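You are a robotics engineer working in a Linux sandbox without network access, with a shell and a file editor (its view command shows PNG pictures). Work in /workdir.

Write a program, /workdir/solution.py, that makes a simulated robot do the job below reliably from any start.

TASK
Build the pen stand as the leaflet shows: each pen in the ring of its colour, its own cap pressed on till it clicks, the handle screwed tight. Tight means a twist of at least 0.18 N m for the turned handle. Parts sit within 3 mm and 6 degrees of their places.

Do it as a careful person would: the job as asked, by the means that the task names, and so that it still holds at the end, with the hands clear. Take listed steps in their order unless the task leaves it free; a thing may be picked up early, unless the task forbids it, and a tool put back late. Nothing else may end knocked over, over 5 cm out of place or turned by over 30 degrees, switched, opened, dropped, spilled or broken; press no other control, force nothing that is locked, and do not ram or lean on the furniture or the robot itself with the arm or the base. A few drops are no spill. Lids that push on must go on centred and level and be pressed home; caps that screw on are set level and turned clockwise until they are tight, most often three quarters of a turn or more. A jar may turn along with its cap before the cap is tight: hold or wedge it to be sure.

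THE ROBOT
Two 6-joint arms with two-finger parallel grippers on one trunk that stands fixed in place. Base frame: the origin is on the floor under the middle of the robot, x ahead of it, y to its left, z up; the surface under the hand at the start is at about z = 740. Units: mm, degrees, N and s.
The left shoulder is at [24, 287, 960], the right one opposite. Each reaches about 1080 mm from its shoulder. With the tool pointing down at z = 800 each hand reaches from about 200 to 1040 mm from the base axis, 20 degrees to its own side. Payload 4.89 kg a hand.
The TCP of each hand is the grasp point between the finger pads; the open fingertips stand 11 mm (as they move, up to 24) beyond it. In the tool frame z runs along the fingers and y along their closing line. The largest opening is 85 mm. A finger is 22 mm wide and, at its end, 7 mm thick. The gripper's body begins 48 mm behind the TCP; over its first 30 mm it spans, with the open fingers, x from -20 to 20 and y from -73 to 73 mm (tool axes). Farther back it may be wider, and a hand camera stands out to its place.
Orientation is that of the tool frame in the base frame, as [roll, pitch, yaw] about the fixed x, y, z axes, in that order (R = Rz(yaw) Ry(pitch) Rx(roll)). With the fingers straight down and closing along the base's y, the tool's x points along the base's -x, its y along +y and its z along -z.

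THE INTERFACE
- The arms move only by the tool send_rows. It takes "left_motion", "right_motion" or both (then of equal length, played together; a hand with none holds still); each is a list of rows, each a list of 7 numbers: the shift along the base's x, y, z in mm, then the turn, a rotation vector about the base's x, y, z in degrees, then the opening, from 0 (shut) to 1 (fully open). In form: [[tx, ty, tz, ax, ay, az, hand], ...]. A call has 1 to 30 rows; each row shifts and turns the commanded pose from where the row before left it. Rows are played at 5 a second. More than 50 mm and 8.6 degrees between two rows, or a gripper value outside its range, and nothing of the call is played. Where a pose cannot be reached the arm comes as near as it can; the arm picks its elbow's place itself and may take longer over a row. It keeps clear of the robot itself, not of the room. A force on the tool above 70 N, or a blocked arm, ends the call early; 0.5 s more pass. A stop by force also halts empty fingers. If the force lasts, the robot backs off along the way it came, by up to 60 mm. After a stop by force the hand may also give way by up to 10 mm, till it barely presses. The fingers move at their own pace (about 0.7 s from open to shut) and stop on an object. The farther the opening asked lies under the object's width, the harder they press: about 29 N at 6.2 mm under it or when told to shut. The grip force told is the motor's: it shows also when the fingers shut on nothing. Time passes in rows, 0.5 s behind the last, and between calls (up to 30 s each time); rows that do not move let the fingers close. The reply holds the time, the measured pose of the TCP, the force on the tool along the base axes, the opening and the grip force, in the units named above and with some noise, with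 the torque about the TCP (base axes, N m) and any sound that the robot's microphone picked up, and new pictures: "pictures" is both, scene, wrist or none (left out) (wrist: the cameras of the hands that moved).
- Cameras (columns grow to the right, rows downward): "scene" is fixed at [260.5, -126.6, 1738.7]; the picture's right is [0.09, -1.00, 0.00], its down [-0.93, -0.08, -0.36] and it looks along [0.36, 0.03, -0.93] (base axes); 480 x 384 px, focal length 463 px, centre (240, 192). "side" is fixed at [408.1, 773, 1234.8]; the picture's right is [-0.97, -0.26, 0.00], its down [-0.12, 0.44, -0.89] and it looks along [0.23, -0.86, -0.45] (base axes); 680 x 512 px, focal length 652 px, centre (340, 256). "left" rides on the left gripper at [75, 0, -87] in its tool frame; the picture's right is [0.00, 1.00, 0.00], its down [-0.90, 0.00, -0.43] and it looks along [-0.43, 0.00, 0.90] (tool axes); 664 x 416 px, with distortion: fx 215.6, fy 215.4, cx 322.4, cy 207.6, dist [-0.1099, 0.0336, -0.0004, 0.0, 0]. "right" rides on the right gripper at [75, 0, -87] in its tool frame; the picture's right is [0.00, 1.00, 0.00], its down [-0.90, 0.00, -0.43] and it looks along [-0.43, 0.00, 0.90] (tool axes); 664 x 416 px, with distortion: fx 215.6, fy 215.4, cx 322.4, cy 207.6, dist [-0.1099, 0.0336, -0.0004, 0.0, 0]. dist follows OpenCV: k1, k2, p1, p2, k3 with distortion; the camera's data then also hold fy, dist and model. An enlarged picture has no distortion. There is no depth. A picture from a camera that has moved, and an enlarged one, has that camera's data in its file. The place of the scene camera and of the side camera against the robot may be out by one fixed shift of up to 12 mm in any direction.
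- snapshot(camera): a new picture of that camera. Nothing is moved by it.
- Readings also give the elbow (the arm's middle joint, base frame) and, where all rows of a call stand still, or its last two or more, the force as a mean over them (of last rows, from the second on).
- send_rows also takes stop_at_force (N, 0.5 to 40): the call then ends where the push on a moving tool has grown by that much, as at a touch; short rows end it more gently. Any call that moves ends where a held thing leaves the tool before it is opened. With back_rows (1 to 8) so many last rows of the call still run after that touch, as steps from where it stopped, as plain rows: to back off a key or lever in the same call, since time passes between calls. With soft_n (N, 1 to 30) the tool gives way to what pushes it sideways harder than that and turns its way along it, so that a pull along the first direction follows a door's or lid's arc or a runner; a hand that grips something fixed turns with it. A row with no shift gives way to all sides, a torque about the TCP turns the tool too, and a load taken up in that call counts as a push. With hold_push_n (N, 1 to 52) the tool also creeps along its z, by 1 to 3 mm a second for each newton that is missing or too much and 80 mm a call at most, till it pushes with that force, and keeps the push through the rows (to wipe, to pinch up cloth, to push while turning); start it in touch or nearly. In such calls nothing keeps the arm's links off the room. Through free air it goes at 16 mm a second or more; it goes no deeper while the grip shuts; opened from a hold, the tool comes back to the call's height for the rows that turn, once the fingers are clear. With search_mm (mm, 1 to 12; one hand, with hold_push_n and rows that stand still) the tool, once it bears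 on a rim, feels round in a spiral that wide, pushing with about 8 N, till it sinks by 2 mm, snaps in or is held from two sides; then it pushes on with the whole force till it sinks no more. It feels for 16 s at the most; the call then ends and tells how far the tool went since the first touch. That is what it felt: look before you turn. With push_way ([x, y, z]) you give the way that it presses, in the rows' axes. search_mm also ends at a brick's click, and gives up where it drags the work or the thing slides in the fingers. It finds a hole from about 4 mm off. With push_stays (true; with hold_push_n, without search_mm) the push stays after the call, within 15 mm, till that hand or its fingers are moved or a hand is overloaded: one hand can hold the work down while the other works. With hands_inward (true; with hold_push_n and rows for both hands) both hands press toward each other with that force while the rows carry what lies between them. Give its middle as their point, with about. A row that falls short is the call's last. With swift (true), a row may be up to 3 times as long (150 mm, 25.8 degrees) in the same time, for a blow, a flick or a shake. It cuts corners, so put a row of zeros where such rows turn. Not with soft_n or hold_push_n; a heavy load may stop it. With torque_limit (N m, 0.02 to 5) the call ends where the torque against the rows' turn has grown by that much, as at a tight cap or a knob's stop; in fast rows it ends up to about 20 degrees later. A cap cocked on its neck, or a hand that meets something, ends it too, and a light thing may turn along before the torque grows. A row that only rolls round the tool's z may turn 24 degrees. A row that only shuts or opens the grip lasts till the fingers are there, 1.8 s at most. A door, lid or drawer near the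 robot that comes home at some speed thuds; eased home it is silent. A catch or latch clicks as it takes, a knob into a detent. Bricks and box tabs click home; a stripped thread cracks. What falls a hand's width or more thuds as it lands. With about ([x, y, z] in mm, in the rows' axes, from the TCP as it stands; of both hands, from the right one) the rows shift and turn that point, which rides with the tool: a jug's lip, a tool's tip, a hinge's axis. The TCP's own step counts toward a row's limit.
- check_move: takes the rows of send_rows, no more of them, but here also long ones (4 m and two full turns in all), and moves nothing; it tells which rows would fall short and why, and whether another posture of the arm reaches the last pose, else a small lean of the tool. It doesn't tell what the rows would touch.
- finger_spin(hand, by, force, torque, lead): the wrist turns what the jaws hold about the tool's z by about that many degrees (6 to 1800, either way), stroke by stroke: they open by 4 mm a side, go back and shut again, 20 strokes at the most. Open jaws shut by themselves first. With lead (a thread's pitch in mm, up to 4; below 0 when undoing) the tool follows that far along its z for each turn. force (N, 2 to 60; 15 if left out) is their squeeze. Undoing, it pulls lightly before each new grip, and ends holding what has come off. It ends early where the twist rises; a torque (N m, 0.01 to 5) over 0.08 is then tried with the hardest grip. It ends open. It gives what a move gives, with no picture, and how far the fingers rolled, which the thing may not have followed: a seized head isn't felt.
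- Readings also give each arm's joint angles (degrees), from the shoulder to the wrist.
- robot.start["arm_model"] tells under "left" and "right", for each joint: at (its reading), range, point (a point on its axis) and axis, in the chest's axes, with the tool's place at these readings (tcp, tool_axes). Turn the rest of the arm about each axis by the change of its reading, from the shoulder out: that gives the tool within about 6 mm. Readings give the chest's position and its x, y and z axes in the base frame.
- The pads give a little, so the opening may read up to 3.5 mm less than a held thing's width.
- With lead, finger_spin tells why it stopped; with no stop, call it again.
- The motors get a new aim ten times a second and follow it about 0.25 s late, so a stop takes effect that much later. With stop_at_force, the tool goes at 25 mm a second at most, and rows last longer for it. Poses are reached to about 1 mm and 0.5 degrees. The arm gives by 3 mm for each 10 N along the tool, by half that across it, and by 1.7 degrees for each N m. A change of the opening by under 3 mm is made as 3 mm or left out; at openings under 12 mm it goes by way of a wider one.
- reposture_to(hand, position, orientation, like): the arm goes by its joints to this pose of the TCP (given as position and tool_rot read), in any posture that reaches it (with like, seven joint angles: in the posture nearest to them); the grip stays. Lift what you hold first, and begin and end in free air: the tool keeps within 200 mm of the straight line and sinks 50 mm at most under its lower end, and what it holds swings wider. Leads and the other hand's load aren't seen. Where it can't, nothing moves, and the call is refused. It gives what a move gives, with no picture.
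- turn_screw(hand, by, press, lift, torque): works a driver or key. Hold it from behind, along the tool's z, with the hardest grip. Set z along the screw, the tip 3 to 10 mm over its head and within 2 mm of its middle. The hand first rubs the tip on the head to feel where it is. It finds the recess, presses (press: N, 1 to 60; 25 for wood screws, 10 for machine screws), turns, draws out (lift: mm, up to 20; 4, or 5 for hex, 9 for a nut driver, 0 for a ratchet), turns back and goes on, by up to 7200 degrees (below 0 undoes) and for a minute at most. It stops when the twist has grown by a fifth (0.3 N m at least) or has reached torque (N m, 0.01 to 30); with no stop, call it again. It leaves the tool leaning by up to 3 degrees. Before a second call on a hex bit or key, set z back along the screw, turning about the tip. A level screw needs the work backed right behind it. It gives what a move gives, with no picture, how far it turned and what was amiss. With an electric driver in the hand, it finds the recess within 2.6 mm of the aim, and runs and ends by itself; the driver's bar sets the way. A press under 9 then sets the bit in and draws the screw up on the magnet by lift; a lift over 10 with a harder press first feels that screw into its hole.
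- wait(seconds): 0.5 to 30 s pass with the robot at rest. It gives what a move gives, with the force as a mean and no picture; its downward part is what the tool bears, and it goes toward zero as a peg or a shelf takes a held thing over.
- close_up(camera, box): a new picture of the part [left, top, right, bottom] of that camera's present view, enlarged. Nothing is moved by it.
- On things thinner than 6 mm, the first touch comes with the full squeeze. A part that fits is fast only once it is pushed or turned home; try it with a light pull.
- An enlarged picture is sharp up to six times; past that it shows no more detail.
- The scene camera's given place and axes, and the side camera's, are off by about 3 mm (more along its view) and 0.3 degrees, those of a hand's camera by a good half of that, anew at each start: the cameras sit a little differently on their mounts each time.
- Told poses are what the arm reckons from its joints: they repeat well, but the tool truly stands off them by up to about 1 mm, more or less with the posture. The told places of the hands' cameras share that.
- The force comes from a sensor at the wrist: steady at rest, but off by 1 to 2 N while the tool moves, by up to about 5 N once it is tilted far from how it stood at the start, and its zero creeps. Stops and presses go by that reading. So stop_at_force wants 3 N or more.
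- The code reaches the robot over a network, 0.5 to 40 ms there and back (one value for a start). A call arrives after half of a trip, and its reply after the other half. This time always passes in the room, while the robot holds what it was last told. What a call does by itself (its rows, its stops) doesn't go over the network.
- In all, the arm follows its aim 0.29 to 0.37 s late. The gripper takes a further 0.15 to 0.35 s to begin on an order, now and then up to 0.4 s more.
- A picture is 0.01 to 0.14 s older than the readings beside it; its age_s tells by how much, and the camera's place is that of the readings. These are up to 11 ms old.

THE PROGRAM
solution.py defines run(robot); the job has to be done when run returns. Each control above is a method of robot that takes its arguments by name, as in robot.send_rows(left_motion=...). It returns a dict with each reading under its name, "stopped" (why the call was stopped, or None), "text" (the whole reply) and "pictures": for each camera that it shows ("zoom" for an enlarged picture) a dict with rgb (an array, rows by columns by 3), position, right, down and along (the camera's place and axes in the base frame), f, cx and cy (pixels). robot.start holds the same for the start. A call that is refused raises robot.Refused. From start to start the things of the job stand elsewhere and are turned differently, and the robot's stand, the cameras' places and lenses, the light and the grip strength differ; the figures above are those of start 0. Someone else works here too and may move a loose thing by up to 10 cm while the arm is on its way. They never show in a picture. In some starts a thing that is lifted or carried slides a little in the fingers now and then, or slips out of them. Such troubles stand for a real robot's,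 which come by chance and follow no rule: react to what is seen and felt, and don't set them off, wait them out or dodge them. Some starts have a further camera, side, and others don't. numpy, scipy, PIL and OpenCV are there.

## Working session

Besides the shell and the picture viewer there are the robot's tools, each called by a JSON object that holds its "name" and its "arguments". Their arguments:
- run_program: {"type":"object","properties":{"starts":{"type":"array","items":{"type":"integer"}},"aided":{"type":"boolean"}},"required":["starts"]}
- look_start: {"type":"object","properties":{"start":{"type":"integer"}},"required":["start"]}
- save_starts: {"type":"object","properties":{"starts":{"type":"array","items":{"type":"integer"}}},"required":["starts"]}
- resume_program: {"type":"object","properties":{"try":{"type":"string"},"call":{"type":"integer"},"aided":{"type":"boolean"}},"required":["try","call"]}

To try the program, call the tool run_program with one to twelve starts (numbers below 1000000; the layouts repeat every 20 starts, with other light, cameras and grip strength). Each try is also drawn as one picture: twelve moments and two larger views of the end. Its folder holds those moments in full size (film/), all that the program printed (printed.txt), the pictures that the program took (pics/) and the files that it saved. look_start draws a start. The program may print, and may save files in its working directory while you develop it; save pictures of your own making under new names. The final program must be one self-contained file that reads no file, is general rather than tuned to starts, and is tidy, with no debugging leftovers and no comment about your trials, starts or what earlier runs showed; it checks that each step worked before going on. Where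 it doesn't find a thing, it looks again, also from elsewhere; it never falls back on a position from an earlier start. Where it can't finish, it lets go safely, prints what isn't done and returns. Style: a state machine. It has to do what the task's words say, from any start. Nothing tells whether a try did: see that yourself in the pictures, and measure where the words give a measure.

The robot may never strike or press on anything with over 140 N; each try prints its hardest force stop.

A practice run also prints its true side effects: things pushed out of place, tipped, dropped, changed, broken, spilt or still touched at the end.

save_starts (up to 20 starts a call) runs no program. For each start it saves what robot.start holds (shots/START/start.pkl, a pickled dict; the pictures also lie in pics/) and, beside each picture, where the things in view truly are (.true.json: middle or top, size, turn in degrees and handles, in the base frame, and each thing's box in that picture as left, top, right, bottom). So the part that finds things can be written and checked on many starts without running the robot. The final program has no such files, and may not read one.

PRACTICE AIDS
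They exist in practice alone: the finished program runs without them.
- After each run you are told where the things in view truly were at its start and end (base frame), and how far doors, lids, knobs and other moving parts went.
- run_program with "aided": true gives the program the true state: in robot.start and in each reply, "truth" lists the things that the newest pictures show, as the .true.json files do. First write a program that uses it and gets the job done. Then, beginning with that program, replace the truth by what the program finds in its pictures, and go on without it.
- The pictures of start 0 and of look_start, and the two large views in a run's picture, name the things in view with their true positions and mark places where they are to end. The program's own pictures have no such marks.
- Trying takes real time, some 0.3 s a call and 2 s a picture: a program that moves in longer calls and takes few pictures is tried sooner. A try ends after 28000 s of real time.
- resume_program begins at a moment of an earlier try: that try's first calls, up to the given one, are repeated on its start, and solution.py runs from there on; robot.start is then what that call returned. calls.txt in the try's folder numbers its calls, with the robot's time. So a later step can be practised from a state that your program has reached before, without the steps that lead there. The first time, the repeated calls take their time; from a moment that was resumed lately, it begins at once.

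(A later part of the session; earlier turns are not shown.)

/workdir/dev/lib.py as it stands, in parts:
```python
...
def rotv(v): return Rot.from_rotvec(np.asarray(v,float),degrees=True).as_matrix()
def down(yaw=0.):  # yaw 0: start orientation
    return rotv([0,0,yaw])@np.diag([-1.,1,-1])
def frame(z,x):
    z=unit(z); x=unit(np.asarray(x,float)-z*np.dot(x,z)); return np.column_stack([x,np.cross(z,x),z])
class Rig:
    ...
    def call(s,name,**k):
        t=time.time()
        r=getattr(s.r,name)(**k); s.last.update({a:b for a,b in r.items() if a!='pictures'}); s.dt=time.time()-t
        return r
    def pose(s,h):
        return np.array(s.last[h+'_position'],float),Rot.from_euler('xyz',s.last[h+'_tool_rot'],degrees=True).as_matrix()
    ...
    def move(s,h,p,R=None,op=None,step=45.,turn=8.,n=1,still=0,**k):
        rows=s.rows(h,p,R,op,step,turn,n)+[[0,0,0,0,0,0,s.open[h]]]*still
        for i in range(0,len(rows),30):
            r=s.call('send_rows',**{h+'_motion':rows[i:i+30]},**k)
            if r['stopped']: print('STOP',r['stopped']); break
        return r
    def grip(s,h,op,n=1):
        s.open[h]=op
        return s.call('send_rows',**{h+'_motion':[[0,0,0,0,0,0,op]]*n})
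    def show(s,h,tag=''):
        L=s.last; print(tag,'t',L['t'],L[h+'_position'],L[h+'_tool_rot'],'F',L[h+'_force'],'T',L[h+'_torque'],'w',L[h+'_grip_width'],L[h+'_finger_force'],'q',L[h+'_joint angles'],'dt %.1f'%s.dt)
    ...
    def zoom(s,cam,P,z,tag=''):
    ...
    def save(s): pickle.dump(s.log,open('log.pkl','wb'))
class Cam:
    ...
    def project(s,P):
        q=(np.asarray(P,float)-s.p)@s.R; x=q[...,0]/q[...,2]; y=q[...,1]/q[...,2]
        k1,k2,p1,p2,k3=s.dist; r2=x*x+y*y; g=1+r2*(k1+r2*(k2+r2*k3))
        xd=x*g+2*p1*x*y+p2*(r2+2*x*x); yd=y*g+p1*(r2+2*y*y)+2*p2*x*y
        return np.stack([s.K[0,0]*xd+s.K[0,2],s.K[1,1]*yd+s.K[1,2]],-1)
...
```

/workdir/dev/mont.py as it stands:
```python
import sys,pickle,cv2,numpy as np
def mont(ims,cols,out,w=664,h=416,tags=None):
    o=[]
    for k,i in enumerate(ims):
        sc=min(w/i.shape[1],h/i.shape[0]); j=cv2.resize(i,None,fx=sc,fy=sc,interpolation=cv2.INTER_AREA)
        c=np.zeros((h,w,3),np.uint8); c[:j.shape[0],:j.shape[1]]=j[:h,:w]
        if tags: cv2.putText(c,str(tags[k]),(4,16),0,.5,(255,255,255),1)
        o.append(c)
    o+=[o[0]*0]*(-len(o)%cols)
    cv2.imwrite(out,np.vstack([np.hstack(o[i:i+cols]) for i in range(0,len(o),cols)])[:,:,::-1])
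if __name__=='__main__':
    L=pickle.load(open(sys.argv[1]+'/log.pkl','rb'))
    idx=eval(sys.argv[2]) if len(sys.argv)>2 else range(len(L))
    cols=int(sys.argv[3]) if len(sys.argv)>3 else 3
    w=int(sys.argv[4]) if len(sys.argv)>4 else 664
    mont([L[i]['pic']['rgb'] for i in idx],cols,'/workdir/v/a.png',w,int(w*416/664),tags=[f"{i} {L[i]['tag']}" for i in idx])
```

{"name": "run_program", "arguments": {"starts": [0,23], "aided": true}}

```text
start 0: the program ran to its end; ended at 64 s after 46 calls; force stops 0; side effects: none; picture: runs/005_start0/film.png
truly, at the start (base frame, mm): wooden sleeve middle [686.0, 106.0, 771.0], turned 100.0 degrees; clear guide disc middle [756.0, 290.0, 761.0], turned 4.0 degrees; red paint pen middle [595.0, 139.0, 812.0], turned -90.0 degrees; orange paint pen middle [775.0, 115.0, 812.0], turned -90.0 degrees; yellow paint pen middle [595.0, 280.0, 812.0], turned -90.0 degrees; green paint pen middle [720.0, 115.0, 812.0], turned -90.0 degrees; blue paint pen middle [595.0, 186.0, 812.0], turned -90.0 degrees; purple paint pen middle [595.0, 92.0, 812.0], turned -90.0 degrees; pink paint pen middle [595.0, 233.0, 812.0], turned -90.0 degrees; red pen cap middle [741.0, -145.0, 759.0], turned 22.0 degrees; orange pen cap middle [487.0, -151.0, 748.0], turned 157.0 degrees; yellow pen cap middle [638.0, -141.0, 759.0], turned 27.0 degrees; green pen cap middle [587.0, -398.0, 748.0], turned -38.0 degrees; blue pen cap middle [636.0, -301.0, 759.0], turned -117.0 degrees; purple pen cap middle [688.0, -295.0, 759.0], turned -103.0 degrees; pink pen cap middle [775.0, -326.0, 759.0], turned -38.0 degrees
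truly, at the end (base frame, mm): wooden sleeve middle [686.0, 106.0, 771.0], turned 100.0 degrees; clear guide disc middle [756.0, 290.0, 761.0], turned 4.0 degrees; red paint pen middle [595.0, 139.0, 812.0], turned -90.0 degrees; orange paint pen middle [775.0, 115.0, 812.0], turned -90.0 degrees; yellow paint pen middle [595.0, 280.0, 812.0], turned -90.0 degrees; green paint pen middle [720.0, 115.0, 812.0], turned -90.0 degrees; blue paint pen middle [595.0, 186.0, 812.0], turned -90.0 degrees; purple paint pen middle [595.0, 92.0, 812.0], turned -90.0 degrees; pink paint pen middle [595.0, 233.0, 812.0], turned -90.0 degrees; red pen cap middle [741.0, -145.0, 759.0], turned 22.0 degrees; orange pen cap middle [487.0, -151.0, 748.0], turned 157.0 degrees; yellow pen cap middle [638.0, -141.0, 759.0], turned 27.0 degrees; green pen cap middle [587.0, -398.0, 748.0], turned -38.0 degrees; blue pen cap middle [636.0, -301.0, 759.0], turned -117.0 degrees; purple pen cap middle [688.0, -295.0, 759.0], turned -103.0 degrees; pink pen cap middle [775.0, -326.0, 759.0], turned -38.0 degrees
1.1
 t 19.0 [656.3, -54.2, 904.5] [180.0, -0.1, 100.0] F [-0.1, 0.2, 0.0] T [-0.03, -0.01, -0.01] w 85.3 0.0 q [20.4, 33.2, 0.0, 82.3, 115.6, 89.9, 100.4] dt 0.7
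 t 22.3 [745.9, -20.6, 904.6] [-179.9, -0.1, 180.0] F [-0.4, 0.0, -0.1] T [-0.02, -0.05, 0.01] w 85.3 0.0 q [20.5, 46.0, 0.0, 60.0, 105.9, 90.0, 20.5] dt 0.8
 t 24.1 [664.2, -19.8, 1005.0] [180.0, 0.3, 180.0] F [0.2, -0.2, -0.5] T [0.01, 0.04, 0.0] w 85.3 0.1 q [22.9, 32.2, 0.0, 68.6, 101.0, 90.1, 22.9] dt 0.4
 t 25.8 [685.8, 39.9, 905.2] [179.9, -0.2, -180.0] F [0.0, -0.2, -0.2] T [0.03, 0.01, -0.01] w 85.3 0.1 q [26.3, 43.5, 0.0, 64.5, 107.9, 89.8, 26.4] dt 0.4
 t 27.4 [685.8, 39.8, 905.3] [179.9, -0.2, -180.0] F [0.1, -0.2, 0.1] T [0.03, 0.04, 0.0] w 85.3 0.1 q [26.3, 43.5, 0.0, 64.5, 107.9, 89.8, 26.4] dt 0.4
 t 29.6 [685.8, 39.8, 905.3] [179.9, -0.2, -180.0] F [0.0, 0.0, 0.1] T [0.0, 0.02, -0.01] w 21.3 0.0 q [26.3, 43.5, 0.0, 64.5, 107.9, 89.8, 26.4] dt 0.4
 t 37.9 [684.2, -20.0, 904.2] [180.0, 0.0, -180.0] F [0.0, 0.1, 0.1] T [-0.01, 0.01, -0.01] w 85.3 0.1 q [25.1, 41.7, 0.0, 67.9, 109.5, 90.0, 25.0] dt 0.8
 t 41.0 [656.8, 14.6, 905.1] [-179.8, 0.0, -99.9] F [-0.1, 0.0, 0.6] T [0.01, -0.02, -0.01] w 85.3 0.0 q [23.5, 35.9, 0.0, 77.8, 113.8, 90.0, 103.6] dt 0.7
 t 43.8 [639.8, -12.7, 905.3] [179.7, -0.3, -30.6] F [0.1, 0.6, 0.4] T [-0.06, 0.03, -0.01] w 85.3 0.0 q [26.0, 36.1, 0.0, 77.4, 113.8, 89.7, 175.3] dt 0.6
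 t 48.7 [634.2, -20.5, 905.4] [-179.8, 0.1, -179.9] F [-0.1, 0.6, 0.6] T [-0.08, -0.01, 0.01] w 85.3 0.1 q [26.8, 36.2, 0.0, 77.3, 113.6, 89.9, 26.9] dt 1.0
 t 52.0 [656.2, -54.9, 905.2] [179.9, 0.2, 99.9] F [-0.4, 0.4, 0.2] T [-0.05, -0.05, -0.01] w 85.3 0.0 q [28.4, 41.3, 0.0, 68.5, 110.0, 89.9, -51.7] dt 0.7
 t 55.4 [745.2, -19.9, 906.0] [-180.0, 0.1, 179.9] F [-0.5, -0.1, 0.3] T [0.02, -0.07, -0.01] w 85.3 0.1 q [23.2, 49.1, 0.0, 54.2, 103.4, 90.0, 23.1] dt 0.8
 t 57.1 [665.4, -20.2, 1004.7] [-180.0, 0.1, 179.9] F [0.2, 0.3, -0.2] T [-0.03, 0.04, -0.01] w 85.3 0.0 q [25.7, 35.8, 0.0, 62.8, 98.7, 90.0, 25.6] dt 0.4
 t 58.9 [684.8, 40.4, 905.1] [180.0, -0.4, -179.7] F [-0.1, 0.4, 0.3] T [-0.06, -0.01, -0.01] w 85.3 0.1 q [20.7, 37.4, 0.0, 75.1, 112.2, 89.8, 21.0] dt 0.4
 t 60.5 [684.8, 40.4, 905.1] [180.0, -0.4, -179.7] F [-0.4, 0.2, 0.4] T [-0.02, -0.06, -0.01] w 85.3 0.0 q [20.7, 37.4, 0.0, 75.1, 112.2, 89.8, 21.0] dt 0.4
 t 62.7 [684.8, 40.4, 905.1] [180.0, -0.4, -179.7] F [-0.2, 0.4, 0.5] T [-0.06, -0.03, -0.01] w 20.8 0.1 q [20.7, 37.4, 0.0, 75.1, 112.2, 89.8, 21.0] dt 0.4

start 23: the program ran to its end; ended at 62 s after 46 calls; force stops 0; side effects: none; picture: runs/005_start23/film.png
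truly, at the start (base frame, mm): wooden sleeve middle [655.0, -177.0, 771.0], turned -119.0 degrees; clear guide disc middle [652.0, 374.0, 761.0], turned 160.0 degrees; red paint pen middle [495.0, 239.0, 812.0], turned -90.0 degrees; orange paint pen middle [675.0, 215.0, 812.0], turned -90.0 degrees; yellow paint pen middle [495.0, 380.0, 812.0], turned -90.0 degrees; green paint pen middle [620.0, 215.0, 812.0], turned -90.0 degrees; blue paint pen middle [495.0, 286.0, 812.0], turned -90.0 degrees; purple paint pen middle [495.0, 192.0, 812.0], turned -90.0 degrees; pink paint pen middle [495.0, 333.0, 812.0], turned -90.0 degrees; red pen cap middle [445.0, -145.0, 756.0], turned -100.0 degrees; orange pen cap middle [568.0, -248.0, 759.0], turned -168.0 degrees; yellow pen cap middle [700.0, -183.0, 759.0], turned -96.0 degrees; green pen cap middle [439.0, -249.0, 755.0], turned 81.0 degrees; blue pen cap middle [728.0, -159.0, 748.0], turned 4.0 degrees; purple pen cap middle [662.0, -107.0, 759.0], turned 12.0 degrees; pink pen cap middle [477.0, -59.0, 759.0], turned 161.0 degrees
truly, at the end (base frame, mm): wooden sleeve middle [655.0, -177.0, 771.0], turned -119.0 degrees; clear guide disc middle [652.0, 374.0, 761.0], turned 160.0 degrees; red paint pen middle [495.0, 239.0, 812.0], turned -90.0 degrees; orange paint pen middle [675.0, 215.0, 812.0], turned -90.0 degrees; yellow paint pen middle [495.0, 380.0, 812.0], turned -90.0 degrees; green paint pen middle [620.0, 215.0, 812.0], turned -90.0 degrees; blue paint pen middle [495.0, 286.0, 812.0], turned -90.0 degrees; purple paint pen middle [495.0, 192.0, 812.0], turned -90.0 degrees; pink paint pen middle [495.0, 333.0, 812.0], turned -90.0 degrees; red pen cap middle [445.0, -145.0, 756.0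], turned -100.0 degrees; orange pen cap middle [568.0, -248.0, 759.0], turned -168.0 degrees; yellow pen cap middle [700.0, -183.0, 759.0], turned -96.0 degrees; green pen cap middle [439.0, -249.0, 755.0], turned 81.0 degrees; blue pen cap middle [728.0, -159.0, 748.0], turned 4.0 degrees; purple pen cap middle [662.0, -107.0, 759.0], turned 12.0 degrees; pink pen cap middle [477.0, -59.0, 759.0], turned 161.0 degrees
 35.3] dt 1.1
 t 18.1 [557.1, 45.1, 905.3] [179.9, -0.2, 100.4] F [-1.1, 0.4, -0.5] T [-0.05, -0.14, 0.0] w 85.3 0.0 q [31.7, 30.8, 0.0, 86.3, 117.2, 89.9, 111.3] dt 0.7
 t 21.1 [644.6, 79.7, 905.2] [-179.9, 0.0, 179.9] F [-0.7, -0.4, 0.2] T [0.04, -0.1, -0.02] w 85.3 0.0 q [30.5, 42.4, 0.0, 66.4, 108.7, 90.1, 30.6] dt 0.7
 t 22.8 [565.2, 80.4, 1005.1] [179.9, 0.1, 179.9] F [-0.1, 0.1, -0.2] T [-0.01, -0.02, -0.02] w 85.3 0.0 q [33.9, 30.2, 0.0, 71.6, 101.9, 90.0, 34.0] dt 0.4
 t 24.4 [584.8, 140.0, 904.7] [-180.0, 0.1, 179.9] F [-0.6, -0.2, 0.0] T [0.03, -0.1, -0.01] w 85.3 0.1 q [36.8, 42.1, 0.0, 67.1, 109.3, 90.0, 36.9] dt 0.4
 t 26.0 [584.8, 139.9, 904.8] [-180.0, 0.1, 179.9] F [-0.8, -0.1, 0.5] T [0.01, -0.14, -0.01] w 85.3 0.2 q [36.8, 42.1, 0.0, 67.1, 109.3, 90.0, 36.9] dt 0.3
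 t 28.1 [584.8, 139.9, 904.8] [-180.0, 0.1, 179.9] F [-0.5, -0.1, 0.3] T [0.02, -0.1, -0.01] w 20.8 0.0 q [36.8, 42.1, 0.0, 67.1, 109.3, 90.0, 36.9] dt 0.5
 t 35.8 [585.0, 80.3, 905.2] [-180.0, -0.1, 179.9] F [0.4, -0.6, -0.8] T [0.09, 0.08, 0.0] w 85.3 0.1 q [20.5, 24.2, 0.0, 96.6, 120.6, 90.0, 20.4] dt 0.7
 t 39.0 [556.5, 114.4, 905.6] [179.9, 0.2, -100.0] F [1.1, -0.4, -0.6] T [0.06, 0.15, -0.01] w 85.3 0.1 q [18.4, 19.2, 0.0, 103.9, 122.9, 90.2, 98.4] dt 0.7
 t 41.7 [538.9, 85.0, 905.5] [179.7, 0.2, -26.3] F [0.0, -0.3, -0.5] T [0.05, 0.0, -0.01] w 85.3 0.1 q [21.6, 19.3, 0.0, 103.7, 122.7, 89.7, 175.3] dt 0.6
 t 46.7 [535.3, 80.5, 905.4] [-179.9, -0.3, -179.8] F [0.3, -0.6, -0.2] T [0.09, 0.04, 0.0] w 85.3 0.1 q [22.2, 19.3, 0.0, 103.7, 122.8, 89.8, 22.4] dt 1.1
 t 50.0 [556.1, 45.8, 905.2] [-179.7, 0.1, 99.9] F [0.6, -0.3, -0.7] T [0.04, 0.09, 0.0] w 85.3 0.1 q [24.5, 23.7, 0.0, 97.2, 120.7, 89.8, -55.6] dt 0.7
 t 53.2 [644.6, 79.9, 905.6] [-179.9, 0.0, 179.9] F [-0.4, -1.0, -0.3] T [0.15, -0.05, 0.0] w 85.3 0.0 q [18.7, 30.3, 0.0, 87.0, 117.3, 89.9, 18.6] dt 0.7
 t 54.9 [565.3, 80.0, 1004.1] [179.7, 0.2, 179.9] F [0.5, -0.3, -1.0] T [0.05, 0.07, 0.0] w 85.3 0.1 q [21.4, 16.6, 0.0, 91.4, 108.1, 90.4, 21.2] dt 0.4
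 t 56.5 [585.2, 140.4, 905.8] [-179.8, 0.0, 179.9] F [0.2, -0.2, -0.4] T [0.03, 0.02, 0.0] w 85.3 0.1 q [14.9, 20.5, 0.0, 102.0, 122.5, 89.8, 14.8] dt 0.4
 t 58.1 [585.2, 140.3, 905.8] [-179.8, 0.0, 179.9] F [0.3, -0.3, -0.3] T [0.05, 0.04, 0.0] w 85.3 0.0 q [15.0, 20.5, 0.0, 102.0, 122.5, 89.8, 14.8] dt 0.4
 t 60.2 [585.2, 140.2, 905.8] [-179.8, 0.0, -180.0] F [0.1, -0.7, -0.4] T [0.11, 0.01, 0.0] w 20.8 0.1 q [15.0, 20.5, 0.0, 102.0, 122.5, 89.8, 15.0] dt 0.4
```

```bash
cd /workdir; cat > dev/t.py <<'EOF'
from rect import *
from scipy.optimize import least_squares
np.set_printoptions(suppress=True,linewidth=200)
def sample(c,P):
    uv=c.project(P).astype(np.float32)
    return cv2.remap(c.rgb.astype(np.float32),uv[...,0]-.5,uv[...,1]-.5,cv2.INTER_LINEAR,borderValue=(np.nan,)*3)
def circle(c,C,r0,w):
    a=np.linspace(0,2*np.pi,64,endpoint=False); d=np.column_stack([np.cos(a),np.sin(a),0*a]); r=np.linspace(r0-w,r0+w,61)
    p=sample(c,C+d[:,None]*r[None,:,None]); ok=np.isfinite(p).all((1,2))
    g=np.linalg.norm(np.diff(cv2.GaussianBlur(np.nan_to_num(p),(5,1),0),axis=1),axis=2)
    k=g.argmax(1); rm=(r[1:]+r[:-1])/2
    wt=np.where(abs(np.arange(60)[None]-k[:,None])<12,g**2,0); re=(wt*rm).sum(1)/(wt.sum(1)+1e-9)
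    if ok.sum()<40: return None
    s=least_squares(lambda x:(np.linalg.norm(d[ok,:2]*re[ok,None]-x[:2],axis=1)-x[2]),[0,0,r0],loss='cauchy',f_scale=.1)
    return C+[*s.x[:2],0],s.x[2],np.median(abs(s.fun))
def cam(i,x):
    c=Cam(L[i]['pic']); c.p=c.p+c.R@x[5:8]; c.R=c.R@rotv(x[8:11]); return c
def holes(x):
    a=np.radians(180+x[3]+np.arange(7)*360/7); return x[:3]+x[4]*np.column_stack([np.cos(a),np.sin(a),0*a])
for run,B in (('005_start0',[650,-20]),('005_start23',[550,80])):
  L=pickle.load(open(f'/workdir/runs/{run}/log.pkl','rb'))
  for idx in (range(9),range(11,20)):
    x=np.r_[B,772,0,50,np.zeros(6)]
    for it in range(3):
        obs=[];rs=[]
        for i in idx:
            c=cam(i,x)
            for k,h in enumerate(holes(x)):
                o=circle(c,h,17,4 if it<1 else 2)
                if o: obs.append((i,k,c.project(o[0]))); rs.append((o[1],o[2]))
        def f(x):
            H=holes(x); cs={i:cam(i,x) for i in idx}
            return np.r_[np.concatenate([cs[i].project(H[k])-u for i,k,u in obs])/.2,x[5:8]/2,x[8:]/.2,(x[4]-50)/.001]
        s=least_squares(f,x,loss='soft_l1'); x=s.x
    print(np.round(x,2),len(obs),np.round(np.std(s.fun[:-7])*.2,2),np.round(np.median(rs,0),2))
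    print(np.round(np.sqrt(np.diag(np.linalg.inv(s.jac.T@s.jac))),2))
    r=s.fun[:-7].reshape(-1,2)*.2; ii=np.array([o[0] for o in obs])
    print([ (np.round(r[ii==i].mean(0),1).tolist(),round(float(r[ii==i].std(0).mean()),2)) for i in idx])
    # told camera in told tool frame
    for i in list(idx)[:3]:
        st=L[i]['state']; h=L[i]['cam']; R=Rot.from_euler('xyz',st[h+'_tool_rot'],degrees=True).as_matrix(); c=Cam(L[i]['pic'])
        print('   ',np.round(R.T@(c.p-st[h+'_position']),2),np.round(Rot.from_matrix(R.T@c.R).as_euler('xyz',degrees=True),2))
EOF
cd dev; python3 t.py; python3 mont.py ../runs/005_start0 "[9,10,20,21]" 2; cp ../v/a.png ../v/b.png;  python3 mont.py ../runs/005_start23 "[9,10,20,21]" 2; python3 -c "
import cv2,numpy as np
cv2.imwrite('/workdir/v/a.png',cv2.resize(np.hstack([cv2.imread('/workdir/v/b.png'),cv2.imread('/workdir/v/a.png')]),None,fx=.7,fy=.7,interpolation=cv2.INTER_AREA))"
```

```text
[649.91 -19.81 774.78  -0.08  50.    -0.17  -3.95   1.24  -0.05   0.01   0.08] 63 0.21 [16.95  0.04]
[0.02 0.02 2.66 0.04 0.   0.11 1.12 2.41 0.03 0.03 0.03]
[([0.1, 0.3], 0.05), ([-0.0, 0.1], 0.05), ([-0.0, -0.2], 0.08), ([0.5, -0.1], 0.1), ([-0.1, 0.1], 0.06), ([-0.3, 0.1], 0.12), ([-0.0, 0.1], 0.04), ([-0.0, -0.3], 0.05), ([0.0, -0.2], 0.04)]
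    [ 74.9  -0.2 -88.1] [-25.41   0.04  90.03]
    [ 75.2   -0.26 -88.1 ] [-25.55   0.03  90.05]
    [ 75.25  -0.11 -87.93] [-25.52  -0.03  90.04]
[649.76 -19.29 776.1   -0.04  50.    -0.06  -0.87  -5.64   0.04  -0.11   0.1 ] 63 0.2 [16.95  0.05]
[0.03 0.02 3.7  0.03 0.   0.12 1.58 3.34 0.03 0.03 0.03]
[([-0.1, 0.1], 0.04), ([-0.3, 0.0], 0.08), ([0.2, 0.6], 0.09), ([-0.0, -0.2], 0.07), ([0.2, -0.2], 0.06), ([0.1, -0.1], 0.05), ([-0.0, 0.0], 0.05), ([-0.1, 0.0], 0.07), ([0.0, 0.0], 0.06)]
    [ 75.2   0.6 -88. ] [-25.43   0.08  90.06]
    [ 74.79   0.14 -88.2 ] [-25.53   0.1   90.05]
    [ 75.22  -0.42 -87.71] [-25.55  -0.07  90.07]
[550.17  79.75 774.78   0.01  50.    -0.42  -1.34  -0.76  -0.13  -0.06   0.13] 63 0.23 [16.93  0.03]
[0.02 0.03 2.25 0.03 0.   0.13 0.96 2.03 0.03 0.03 0.03]
[([0.1, -0.2], 0.03), ([-0.4, -0.1], 0.06), ([0.4, 0.1], 0.08), ([0.3, 0.1], 0.04), ([-0.1, -0.2], 0.03), ([0.2, 0.3], 0.06), ([0.1, -0.0], 0.04), ([-0.4, -0.0], 0.04), ([-0.3, 0.0], 0.08)]
    [ 74.8  -0.4 -88.1] [-25.47   0.01  89.95]
    [ 75.19  -0.17 -88.2 ] [-25.53   0.04  89.95]
    [ 75.15   0.11 -88.13] [-25.46  -0.02  90.02]
[549.9   80.14 772.63  -0.09  50.     0.18  -1.27   3.54   0.01  -0.16  -0.08] 63 0.25 [16.89  0.04]
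[0.02 0.02 3.31 0.03 0.   0.12 1.42 3.   0.03 0.03 0.03]
[([0.4, 0.2], 0.06), ([-0.1, -0.0], 0.07), ([0.0, -0.2], 0.09), ([0.4, -0.3], 0.08), ([-0.7, 0.1], 0.08), ([-0.0, 0.2], 0.08), ([-0.0, 0.1], 0.05), ([-0.1, -0.1], 0.08), ([0.0, -0.1], 0.04)]
    [ 75.05   0.37 -87.87] [-25.5    0.03  89.99]
    [ 74.86  -0.31 -87.96] [-25.51  -0.01  90.01]
    [ 75.01  -0.4  -88.17] [-25.47   0.04  90.  ]
```

View /workdir/v/a.png

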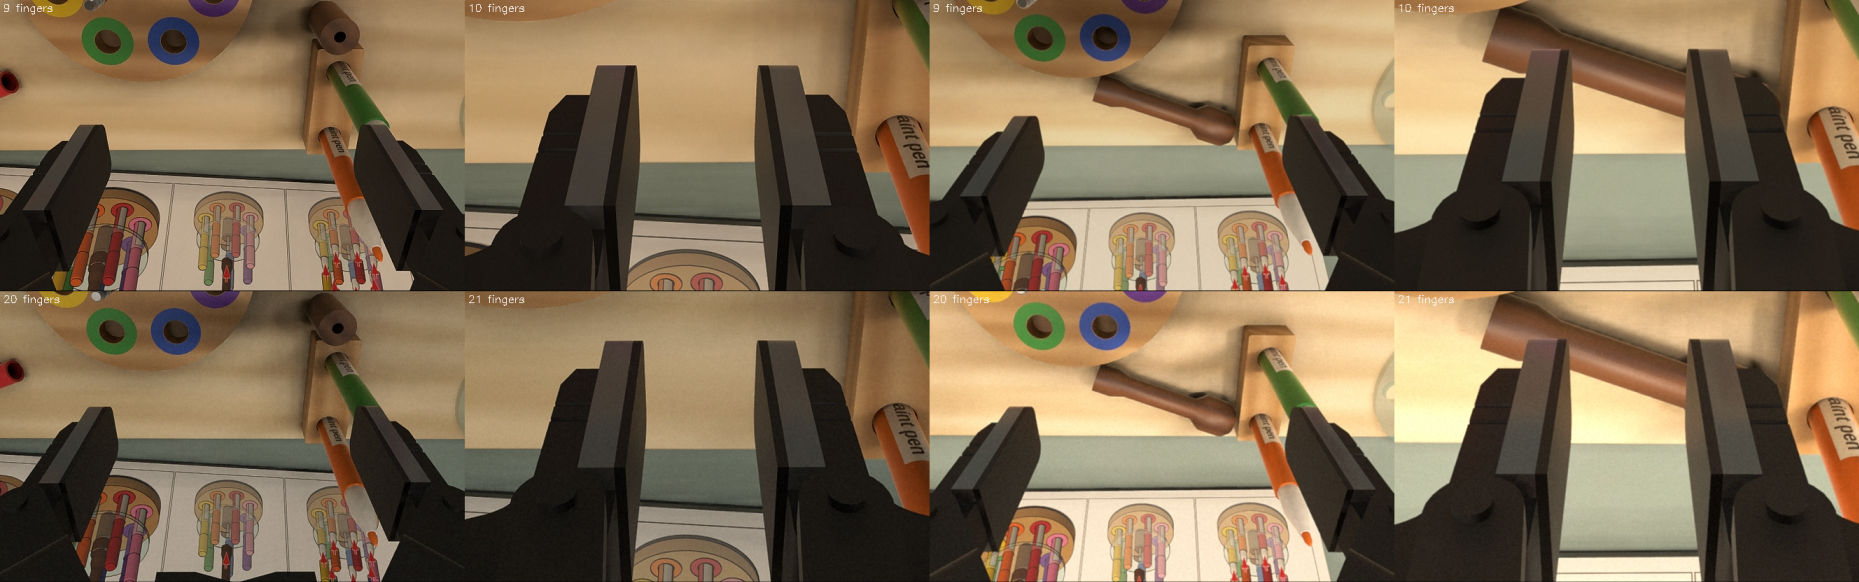

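```bash
cd /workdir; cat >> dev/lib.py <<'EOF'
_log=None
def log(*a):
    global _log
    if _log is None: _log=open('dev.txt','w')
    print(*a,file=_log,flush=True)
def _show(s,h,tag=''):
    L=s.last; log(tag,h[0],'t',L['t'],L[h+'_position'],L[h+'_tool_rot'],'F',L[h+'_force'],'T',L[h+'_torque'],'w',L[h+'_grip_width'],L[h+'_finger_force'],'q7',L[h+'_joint angles'][6],'dt %.1f'%s.dt, *extra(L['text']))
def extra(t):
    return [l for l in t.split('\n') if not l.startswith(('t:','left_','right_','chest','left joints','right joints','pictures','truth'))]
Rig.show=_show
def _fine(s,h,p,R,tol=.25,n=3,verbose=False,**k):
    for i in range(n):
        s.move(h,p,R,still=1,**k); q,Q=s.pose(h); e=q-p; a=Rot.from_matrix(Q@R.T).as_rotvec(degrees=True)
        if verbose: log('   fine',np.round(e,2),np.round(a,2))
        if np.linalg.norm(e)<tol and np.linalg.norm(a)<.2: break
Rig.fine=_fine
def _tr(s,name):
    for t in s.last.get('truth',[]):
        if t['name']==name: return t
Rig.truth=_tr
EOF
cat > solution.py <<'EOF'
import sys; sys.path.insert(0,'/workdir/dev')
from lib import *
def run(robot):
    g=Rig(robot); h='left'
    B=np.array([650,-20,775.]); off=np.array([-.2,.6,0])
    g.move('right',[650,-330,1000],down()); 
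    g.move('right',[650,-190,850],frame([0,1,-1],[0,-1,-1]))
    def look(tag,P=B+[0,0,60],z=3): g.zoom('right',P,z,tag)
    R=down(0)
    g.move(h,[686,106,920],R,op=.5)
    g.fine(h,[686,106,830],R,verbose=True); g.fine(h,[686,106,797],R,verbose=True)
    g.grip(h,0); g.show(h,'grip sleeve')
    g.move(h,[686,106,910],R); g.show(h,'lifted')
    g.zoom(h,g.pose(h)[0]-[0,0,25],4,'sleeve in hand')
    g.move(h,B+off+[0,0,135],R); g.fine(h,B+off+[0,0,125],R,verbose=True); look('above rod')
    g.move(h,B+off+[0,0,40],R,stop_at_force=6); g.show(h,'down')
    look('down')
    g.grip(h,.5); g.move(h,B+[0,0,160],R); g.show(h,'up')
    # disc: hub top 772
    R=down(0)
    g.move(h,[756,290,935],R,op=.6); g.fine(h,[756,290,782],R,verbose=True)
    g.grip(h,0); g.show(h,'grip disc')
    g.move(h,[756,290,920],R); g.show(h,'lifted')
    g.zoom(h,g.pose(h)[0]-[0,0,25],1.5,'disc in hand')
    R=down(-4)
    g.move(h,B+off+[0,0,145],R); g.fine(h,B+off+[0,0,110],R,verbose=True); look('above rod',z=2)
    g.move(h,B+off+[0,0,60],R,stop_at_force=6); g.show(h,'down'); look('down',z=2)
    g.zoom(h,g.pose(h)[0]-[0,0,25],1.5,'disc on')
    g.grip(h,.6); g.move(h,B+[0,0,160],R); g.show(h,'up')
    g.move(h,B+[35,0,130],down(),still=2); g.zoom(h,B+[0,0,40],2,'disc on')
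    # pen
    R=down(90)
    g.move(h,[595,92,935],R,op=.4); g.fine(h,[595,92,840],R); g.grip(h,0); g.show(h,'grip pen')
    g.move(h,[595,92,950],R); g.show(h,'lifted'); g.zoom(h,g.pose(h)[0]-[0,0,40],3,'pen in hand')
    H=B+off+50*np.array([np.cos(np.radians(77.14)),np.sin(np.radians(77.14)),0]); R=down(77)
    g.move(h,H+[0,0,175],R); g.fine(h,H+[0,0,140],R); look('pen above',H+[0,0,50])
    g.move(h,H+[0,0,60],R,stop_at_force=6); g.show(h,'down'); look('pen down',H+[0,0,50])
    g.grip(h,.4); g.move(h,H+[0,0,190],R); look('pen released',H+[0,0,50])
    g.save()
EOF
```

```text
(no output)
```

{"name": "run_program", "arguments": {"starts": [0], "aided": true}}

```text
start 0: the program ran to its end; ended at 70 s after 57 calls; force stops 0; side effects: none; picture: runs/006_start0/film.png
truly, at the start (base frame, mm): wooden sleeve middle [686.0, 106.0, 771.0], turned 100.0 degrees; clear guide disc middle [756.0, 290.0, 761.0], turned 4.0 degrees; red paint pen middle [595.0, 139.0, 812.0], turned -90.0 degrees; orange paint pen middle [775.0, 115.0, 812.0], turned -90.0 degrees; yellow paint pen middle [595.0, 280.0, 812.0], turned -90.0 degrees; green paint pen middle [720.0, 115.0, 812.0], turned -90.0 degrees; blue paint pen middle [595.0, 186.0, 812.0], turned -90.0 degrees; purple paint pen middle [595.0, 92.0, 812.0], turned -90.0 degrees; pink paint pen middle [595.0, 233.0, 812.0], turned -90.0 degrees; red pen cap middle [741.0, -145.0, 759.0], turned 22.0 degrees; orange pen cap middle [487.0, -151.0, 748.0], turned 157.0 degrees; yellow pen cap middle [638.0, -141.0, 759.0], turned 27.0 degrees; green pen cap middle [587.0, -398.0, 748.0], turned -38.0 degrees; blue pen cap middle [636.0, -301.0, 759.0], turned -117.0 degrees; purple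 pen cap middle [688.0, -295.0, 759.0], turned -103.0 degrees; pink pen cap middle [775.0, -326.0, 759.0], turned -38.0 degrees
truly, at the end (base frame, mm): wooden sleeve middle [650.0, -19.0, 795.0], turned 101.0 degrees; clear guide disc middle [650.0, -21.0, 826.0], turned -2.0 degrees; red paint pen middle [595.0, 139.0, 812.0], turned -90.0 degrees; orange paint pen middle [775.0, 115.0, 812.0], turned -90.0 degrees; yellow paint pen middle [595.0, 280.0, 812.0], turned -90.0 degrees; green paint pen middle [720.0, 115.0, 812.0], turned -90.0 degrees; blue paint pen middle [595.0, 186.0, 812.0], turned -90.0 degrees; purple paint pen middle [660.0, 29.0, 881.0], turned -103.0 degrees; pink paint pen middle [595.0, 233.0, 812.0], turned -90.0 degrees; red pen cap middle [741.0, -145.0, 759.0], turned 22.0 degrees; orange pen cap middle [487.0, -151.0, 748.0], turned 157.0 degrees; yellow pen cap middle [638.0, -141.0, 759.0], turned 27.0 degrees; green pen cap middle [587.0, -398.0, 748.0], turned -38.0 degrees; blue pen cap middle [636.0, -301.0, 759.0], turned -117.0 degrees; purple pen cap middle [688.0, -295.0, 759.0], turned -103.0 degrees; pink pen cap middle [775.0, -326.0, 759.0], turned -38.0 degrees
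STOP stopped in row 2 (left hand): the force on the tool changed by as much as was asked; the commanded pose now lies on the row's line, as far along as the tool got
STOP stopped in row 2 (left hand): the force on the tool changed by as much as was asked; the commanded pose now lies on the row's line, as far along as the tool got
STOP stopped in row 1 (left hand): the force on the tool changed by as much as was asked; the commanded pose now lies on the row's line, as far along as the tool got
```

```bash
cd /workdir; cat runs/006_start0/dev.txt | cut -c1-330; python3 dev/mont.py runs/006_start0 "range(12)" 4 500
```

```text
   fine [-0.3  0.1 -0.3] [0.  0.1 0. ]
   fine [ 0.6  0.2 -0.1] [ 0.1 -0.5  0. ]
   fine [-0.1 -0.1 -0.3] [-0.  0. -0.]
   fine [-0.2 -0.1  0.4] [-0.  0. -0.]
   fine [-0.1 -0.1  0.4] [-0.  0. -0.]
   fine [-0.2 -0.1  0.4] [-0.  0. -0.]
grip sleeve l t 15.2 [685.9, 105.8, 796.3] [-180.0, 0.0, 180.0] F [-0.1, 0.3, 0.7] T [-0.03, 0.01, 0.0] w 23.7 29.0 q7 15.6 dt 0.7
lifted l t 16.5 [686.0, 106.6, 910.8] [-179.9, -0.2, -180.0] F [0.0, 0.4, -0.4] T [-0.04, 0.0, 0.0] w 23.7 28.3 q7 15.5 dt 0.6
   fine [-0.5  0.3  0.5] [-0.1 -0.4 -0. ]
   fine [ 0.7  0.2 -0.2] [ 0.3  0.1 -0. ]
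   fine [-0.3 -0.4  0.5] [-0.2  0.1  0. ]
down l t 25.3 [649.6, -19.4, 820.2] [-179.8, -0.1, 180.0] F [-0.3, -0.1, 1.5] T [-0.01, -0.1, -0.01] w 23.7 28.4 q7 26.1 dt 2.1 stopped in row 2 (left hand): the force on the tool changed by as much as was asked; the commanded pose now lies on the row's line, as far along as the tool got
up l t 27.9 [650.8, -20.0, 935.5] [179.8, 0.4, -180.0] F [-0.1, 0.3, -0.1] T [-0.02, -0.01, -0.01] w 42.4 0.1 q7 26.3 dt 0.3
   fine [-0.4  0.8 -0.1] [-0.   0.2  0. ]
   fine [-0.2 -0.4  0.2] [-0.  -0.3  0. ]
   fine [ 0.7 -0.1  0.2] [-0.   0.2 -0. ]
grip disc l t 38.0 [756.7, 289.9, 782.1] [-180.0, -0.2, 180.0] F [-0.2, 0.4, 0.3] T [-0.07, -0.02, 0.0] w 27.3 28.6 q7 -0.3 dt 1.4
lifted l t 39.5 [755.4, 289.9, 920.9] [180.0, 0.1, 180.0] F [-0.1, 0.7, -0.4] T [-0.08, 0.01, -0.01] w 27.3 28.9 q7 -0.3 dt 0.9
   fine [ 0.5 -0.9  0.2] [-0.2   0.01 -0.  ]
   fine [-0.3  0.4 -0.1] [-0.2   0.01 -0.  ]
   fine [-0.3  0.3 -0.4] [ 0.31  0.08 -0.  ]
down l t 47.8 [650.5, -19.8, 846.0] [179.8, 0.0, 176.0] F [-0.2, 0.4, 2.0] T [-0.02, -0.11, 0.0] w 26.8 29.0 q7 22.3 dt 2.2 stopped in row 2 (left hand): the force on the tool changed by as much as was asked; the commanded pose now lies on the row's line, as far along as the tool got
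up l t 50.5 [649.9, -19.9, 934.8] [-179.7, 0.1, 176.0] F [-0.6, 0.2, 0.0] T [-0.02, -0.07, -0.01] w 51.2 0.0 q7 22.1 dt 0.3
grip pen l t 60.2 [595.3, 92.5, 839.6] [-179.7, 0.1, -90.4] F [-0.4, 0.4, 0.4] T [-0.06, -0.06, 0.0] w 16.1 28.6 q7 108.8 dt 0.6
lifted l t 61.5 [594.7, 91.8, 950.1] [179.8, -0.4, -89.9] F [0.0, 0.1, -0.3] T [-0.02, 0.01, -0.01] w 16.1 28.8 q7 109.1 dt 0.6
down l t 67.6 [660.8, 29.2, 906.0] [-179.9, 0.2, -103.3] F [-0.1, 0.7, 2.5] T [-0.12, -0.02, 0.01] w 16.1 29.1 q7 99.0 dt 0.8 stopped in row 1 (left hand): the force on the tool changed by as much as was asked; the commanded pose now lies on the row's line, as far along as the tool got
```

View /workdir/v/a.png

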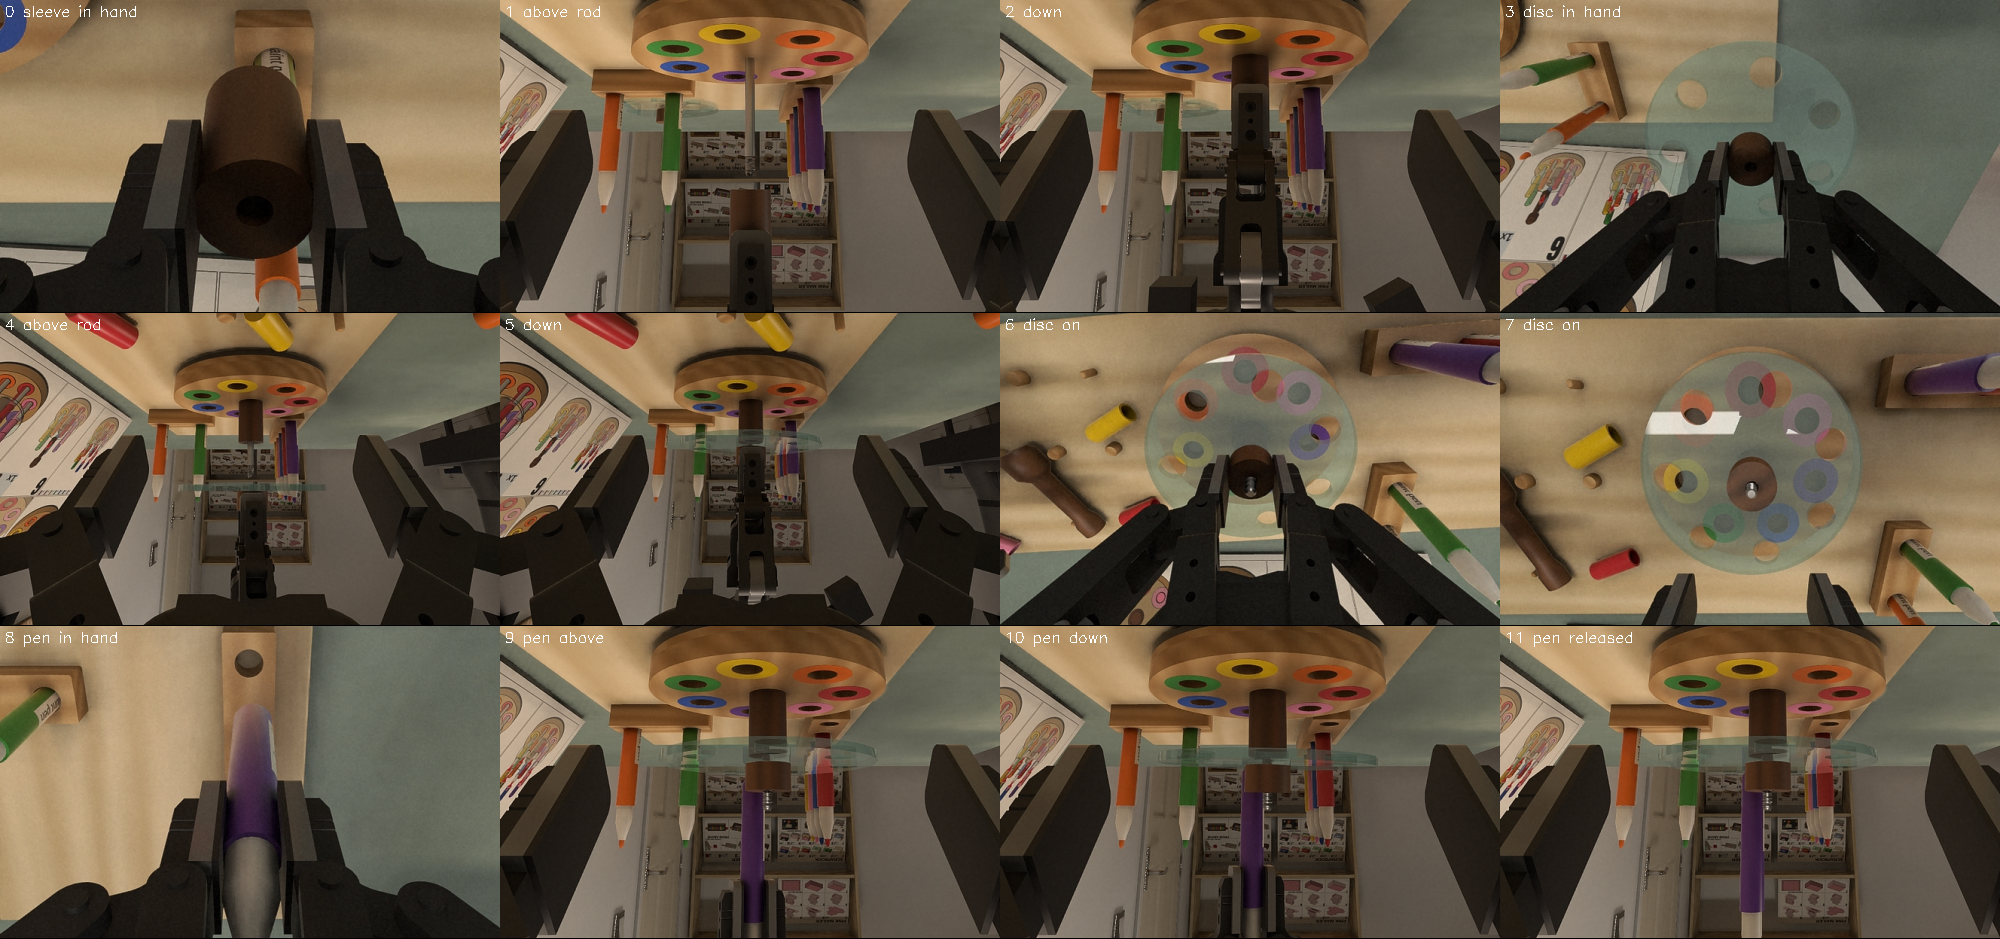

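```bash
cd /workdir; cat > solution.py <<'EOF'
import sys; sys.path.insert(0,'/workdir/dev')
from lib import *
def run(robot):
    g=Rig(robot); h='left'
    P=np.array([650,60,950.]); R=down(20)
    g.move(h,P,R)
    def rep(tag):
        q,Q=g.pose(h); log(tag,np.round(q-P,1),np.round(Rot.from_matrix(Q@R.T).as_rotvec(degrees=True),1),g.last['t'])
    rep('arrive')
    def row(r,n=1,**k): g.call('send_rows',left_motion=[list(r)+[1]]*n,**k)
    for i in range(3): row([0]*6); rep('zero')
    for i in range(2): g.call('wait',seconds=1); rep('wait')
    for i in range(6): row([.3,0,0,0,0,0]); rep('+x.3')
    for i in range(6): row([-.3,0,0,0,0,0]); rep('-x.3')
    for i in range(4): row([0,.3,0,0,0,0]); rep('+y.3')
    for i in range(4): row([0,-.3,0,0,0,0]); rep('-y.3')
    for i in range(4): row([0,0,0,0,.15,0]); rep('+ry.15')
    for i in range(4): row([0,0,0,0,-.15,0]); rep('-ry.15')
    for i in range(4):
        row([0,0,30,0,0,0]); row([0,0,-30,0,0,0]); rep('updown')
    for i in range(4):
        row([0,0,30,0,0,0]); row([0,0,-3,0,0,0],10); rep('updown slow')
    for i in range(4):
        row([0,0,30,0,0,0]); row([0,0,-30,0,0,0],stop_at_force=5); rep('updown force')
EOF
```

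```text
(no output)
```

{"name": "run_program", "arguments": {"starts": [0]}}

```text
start 0: the program ran to its end; ended at 65 s after 58 calls; force stops 0; side effects: none; picture: runs/007_start0/film.png
truly, at the start (base frame, mm): wooden sleeve middle [686.0, 106.0, 771.0], turned 100.0 degrees; clear guide disc middle [756.0, 290.0, 761.0], turned 4.0 degrees; red paint pen middle [595.0, 139.0, 812.0], turned -90.0 degrees; orange paint pen middle [775.0, 115.0, 812.0], turned -90.0 degrees; yellow paint pen middle [595.0, 280.0, 812.0], turned -90.0 degrees; green paint pen middle [720.0, 115.0, 812.0], turned -90.0 degrees; blue paint pen middle [595.0, 186.0, 812.0], turned -90.0 degrees; purple paint pen middle [595.0, 92.0, 812.0], turned -90.0 degrees; pink paint pen middle [595.0, 233.0, 812.0], turned -90.0 degrees; red pen cap middle [741.0, -145.0, 759.0], turned 22.0 degrees; orange pen cap middle [487.0, -151.0, 748.0], turned 157.0 degrees; yellow pen cap middle [638.0, -141.0, 759.0], turned 27.0 degrees; green pen cap middle [587.0, -398.0, 748.0], turned -38.0 degrees; blue pen cap middle [636.0, -301.0, 759.0], turned -117.0 degrees; purple pen cap middle [688.0, -295.0, 759.0], turned -103.0 degrees; pink pen cap middle [775.0, -326.0, 759.0], turned -38.0 degrees
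truly, at the end (base frame, mm): wooden sleeve middle [686.0, 106.0, 771.0], turned 100.0 degrees; clear guide disc middle [756.0, 290.0, 761.0], turned 4.0 degrees; red paint pen middle [595.0, 139.0, 812.0], turned -90.0 degrees; orange paint pen middle [775.0, 115.0, 812.0], turned -90.0 degrees; yellow paint pen middle [595.0, 280.0, 812.0], turned -90.0 degrees; green paint pen middle [720.0, 115.0, 812.0], turned -90.0 degrees; blue paint pen middle [595.0, 186.0, 812.0], turned -90.0 degrees; purple paint pen middle [595.0, 92.0, 812.0], turned -90.0 degrees; pink paint pen middle [595.0, 233.0, 812.0], turned -90.0 degrees; red pen cap middle [741.0, -145.0, 759.0], turned 22.0 degrees; orange pen cap middle [487.0, -151.0, 748.0], turned 157.0 degrees; yellow pen cap middle [638.0, -141.0, 759.0], turned 27.0 degrees; green pen cap middle [587.0, -398.0, 748.0], turned -38.0 degrees; blue pen cap middle [636.0, -301.0, 759.0], turned -117.0 degrees; purple pen cap middle [688.0, -295.0, 759.0], turned -103.0 degrees; pink pen cap middle [775.0, -326.0, 759.0], turned -38.0 degrees
```

```bash
cd /workdir; cat runs/007_start0/dev.txt
```

```text
arrive [-0.1 -0.4  0. ] [0.1 0.1 0.1] 1.5
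zero [ 0.  -0.4 -0.2] [-0.1 -0.   0. ] 2.4
zero [ 0.  -0.4 -0.2] [-0.1  0.1  0. ] 3.3
zero [ 0.  -0.4 -0.2] [-0.1  0.1  0. ] 4.2
wait [ 0.  -0.4 -0.2] [-0.1  0.1  0. ] 5.7
wait [ 0.  -0.4 -0.2] [-0.1 -0.   0. ] 7.2
+x.3 [ 0.  -0.4 -0.2] [-0.1  0.1  0. ] 8.1
+x.3 [ 0.  -0.4 -0.2] [-0.1  0.1  0. ] 9.0
+x.3 [ 1.1 -0.3 -0.2] [-0.1  0.1  0.1] 9.9
+x.3 [ 1.1 -0.3 -0.1] [-0.1 -0.   0.1] 10.8
+x.3 [ 1.1 -0.3 -0.1] [-0.1  0.1  0.1] 11.7
+x.3 [ 2.  -0.1  0. ] [-0.1  0.1  0.1] 12.6
-x.3 [ 2.  -0.2  0. ] [-0.1  0.1  0.1] 13.5
-x.3 [ 0.7 -0.5 -0.3] [-0.1 -0.   0.1] 14.3
-x.3 [ 0.7 -0.5 -0.3] [-0.1  0.1  0.1] 15.2
-x.3 [ 0.7 -0.5 -0.3] [-0.1  0.1  0.1] 16.1
-x.3 [ 0.  -0.3 -0.2] [-0.1 -0.   0.1] 17.0
-x.3 [ 0.  -0.3 -0.2] [-0.1  0.1  0.1] 17.9
+y.3 [ 0.  -0.3 -0.2] [-0.1  0.1  0.1] 18.8
+y.3 [ 0.   0.6 -0.2] [-0.1 -0.   0.1] 19.7
+y.3 [-0.1  0.5 -0.2] [-0.1 -0.   0.1] 20.6
+y.3 [-0.1  0.5 -0.2] [-0.1  0.1  0.1] 21.5
-y.3 [-0.1  0.5 -0.2] [-0.1  0.1  0.1] 22.4
-y.3 [-0.1  0.5 -0.2] [-0.1  0.1  0.1] 23.2
-y.3 [-0.1  0.5 -0.2] [-0.1  0.1  0.1] 24.1
-y.3 [ 0.1 -0.6 -0.2] [-0.1  0.1  0.1] 25.0
+ry.15 [ 0.1 -0.6 -0.2] [-0.1  0.1  0.1] 25.9
+ry.15 [ 0.1 -0.6 -0.2] [-0.1  0.1  0.1] 26.8
+ry.15 [ 0.2 -0.6 -0.1] [-0.2  0.5  0.1] 27.7
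+ry.15 [ 0.2 -0.6 -0.2] [-0.2  0.5  0.1] 28.6
-ry.15 [ 0.2 -0.6 -0.2] [-0.2  0.5  0.1] 29.4
-ry.15 [ 0.2 -0.6 -0.2] [-0.2  0.5  0.1] 30.3
-ry.15 [ 0.1 -0.6 -0.1] [-0.1 -0.   0.1] 31.2
-ry.15 [ 0.1 -0.6 -0.1] [-0.1  0.1  0.1] 32.1
updown [ 0.  -0.6  0.1] [-0.1  0.1  0.1] 33.9
updown [-0.3 -0.1 -0.2] [-0.1  0.1  0.1] 35.7
updown [ 0.  -0.3 -0.3] [-0.1  0.1  0.1] 37.4
updown [-0.2 -0.4  0.4] [-0.1  0.1  0.1] 39.2
updown slow [-0.2 -0.4 -0.2] [-0.1 -0.   0.1] 42.8
updown slow [-0.4 -0.5  0.1] [-0.1  0.1  0.1] 46.4
updown slow [-0.2 -0.5  0.1] [-0.1  0.1  0.1] 49.9
updown slow [ 0.  -0.5  0.2] [-0.1 -0.   0.1] 53.5
updown force [-0.3 -0.4  0.1] [-0.1  0.1  0.1] 56.3
updown force [-0.2 -0.4  0.4] [-0.1  0.1  0.1] 59.1
updown force [-0.1 -0.4 -0.1] [-0.1  0.1  0.1] 61.8
updown force [-0.2 -0.5  0.1] [-0.1  0.1  0.1] 64.6
```

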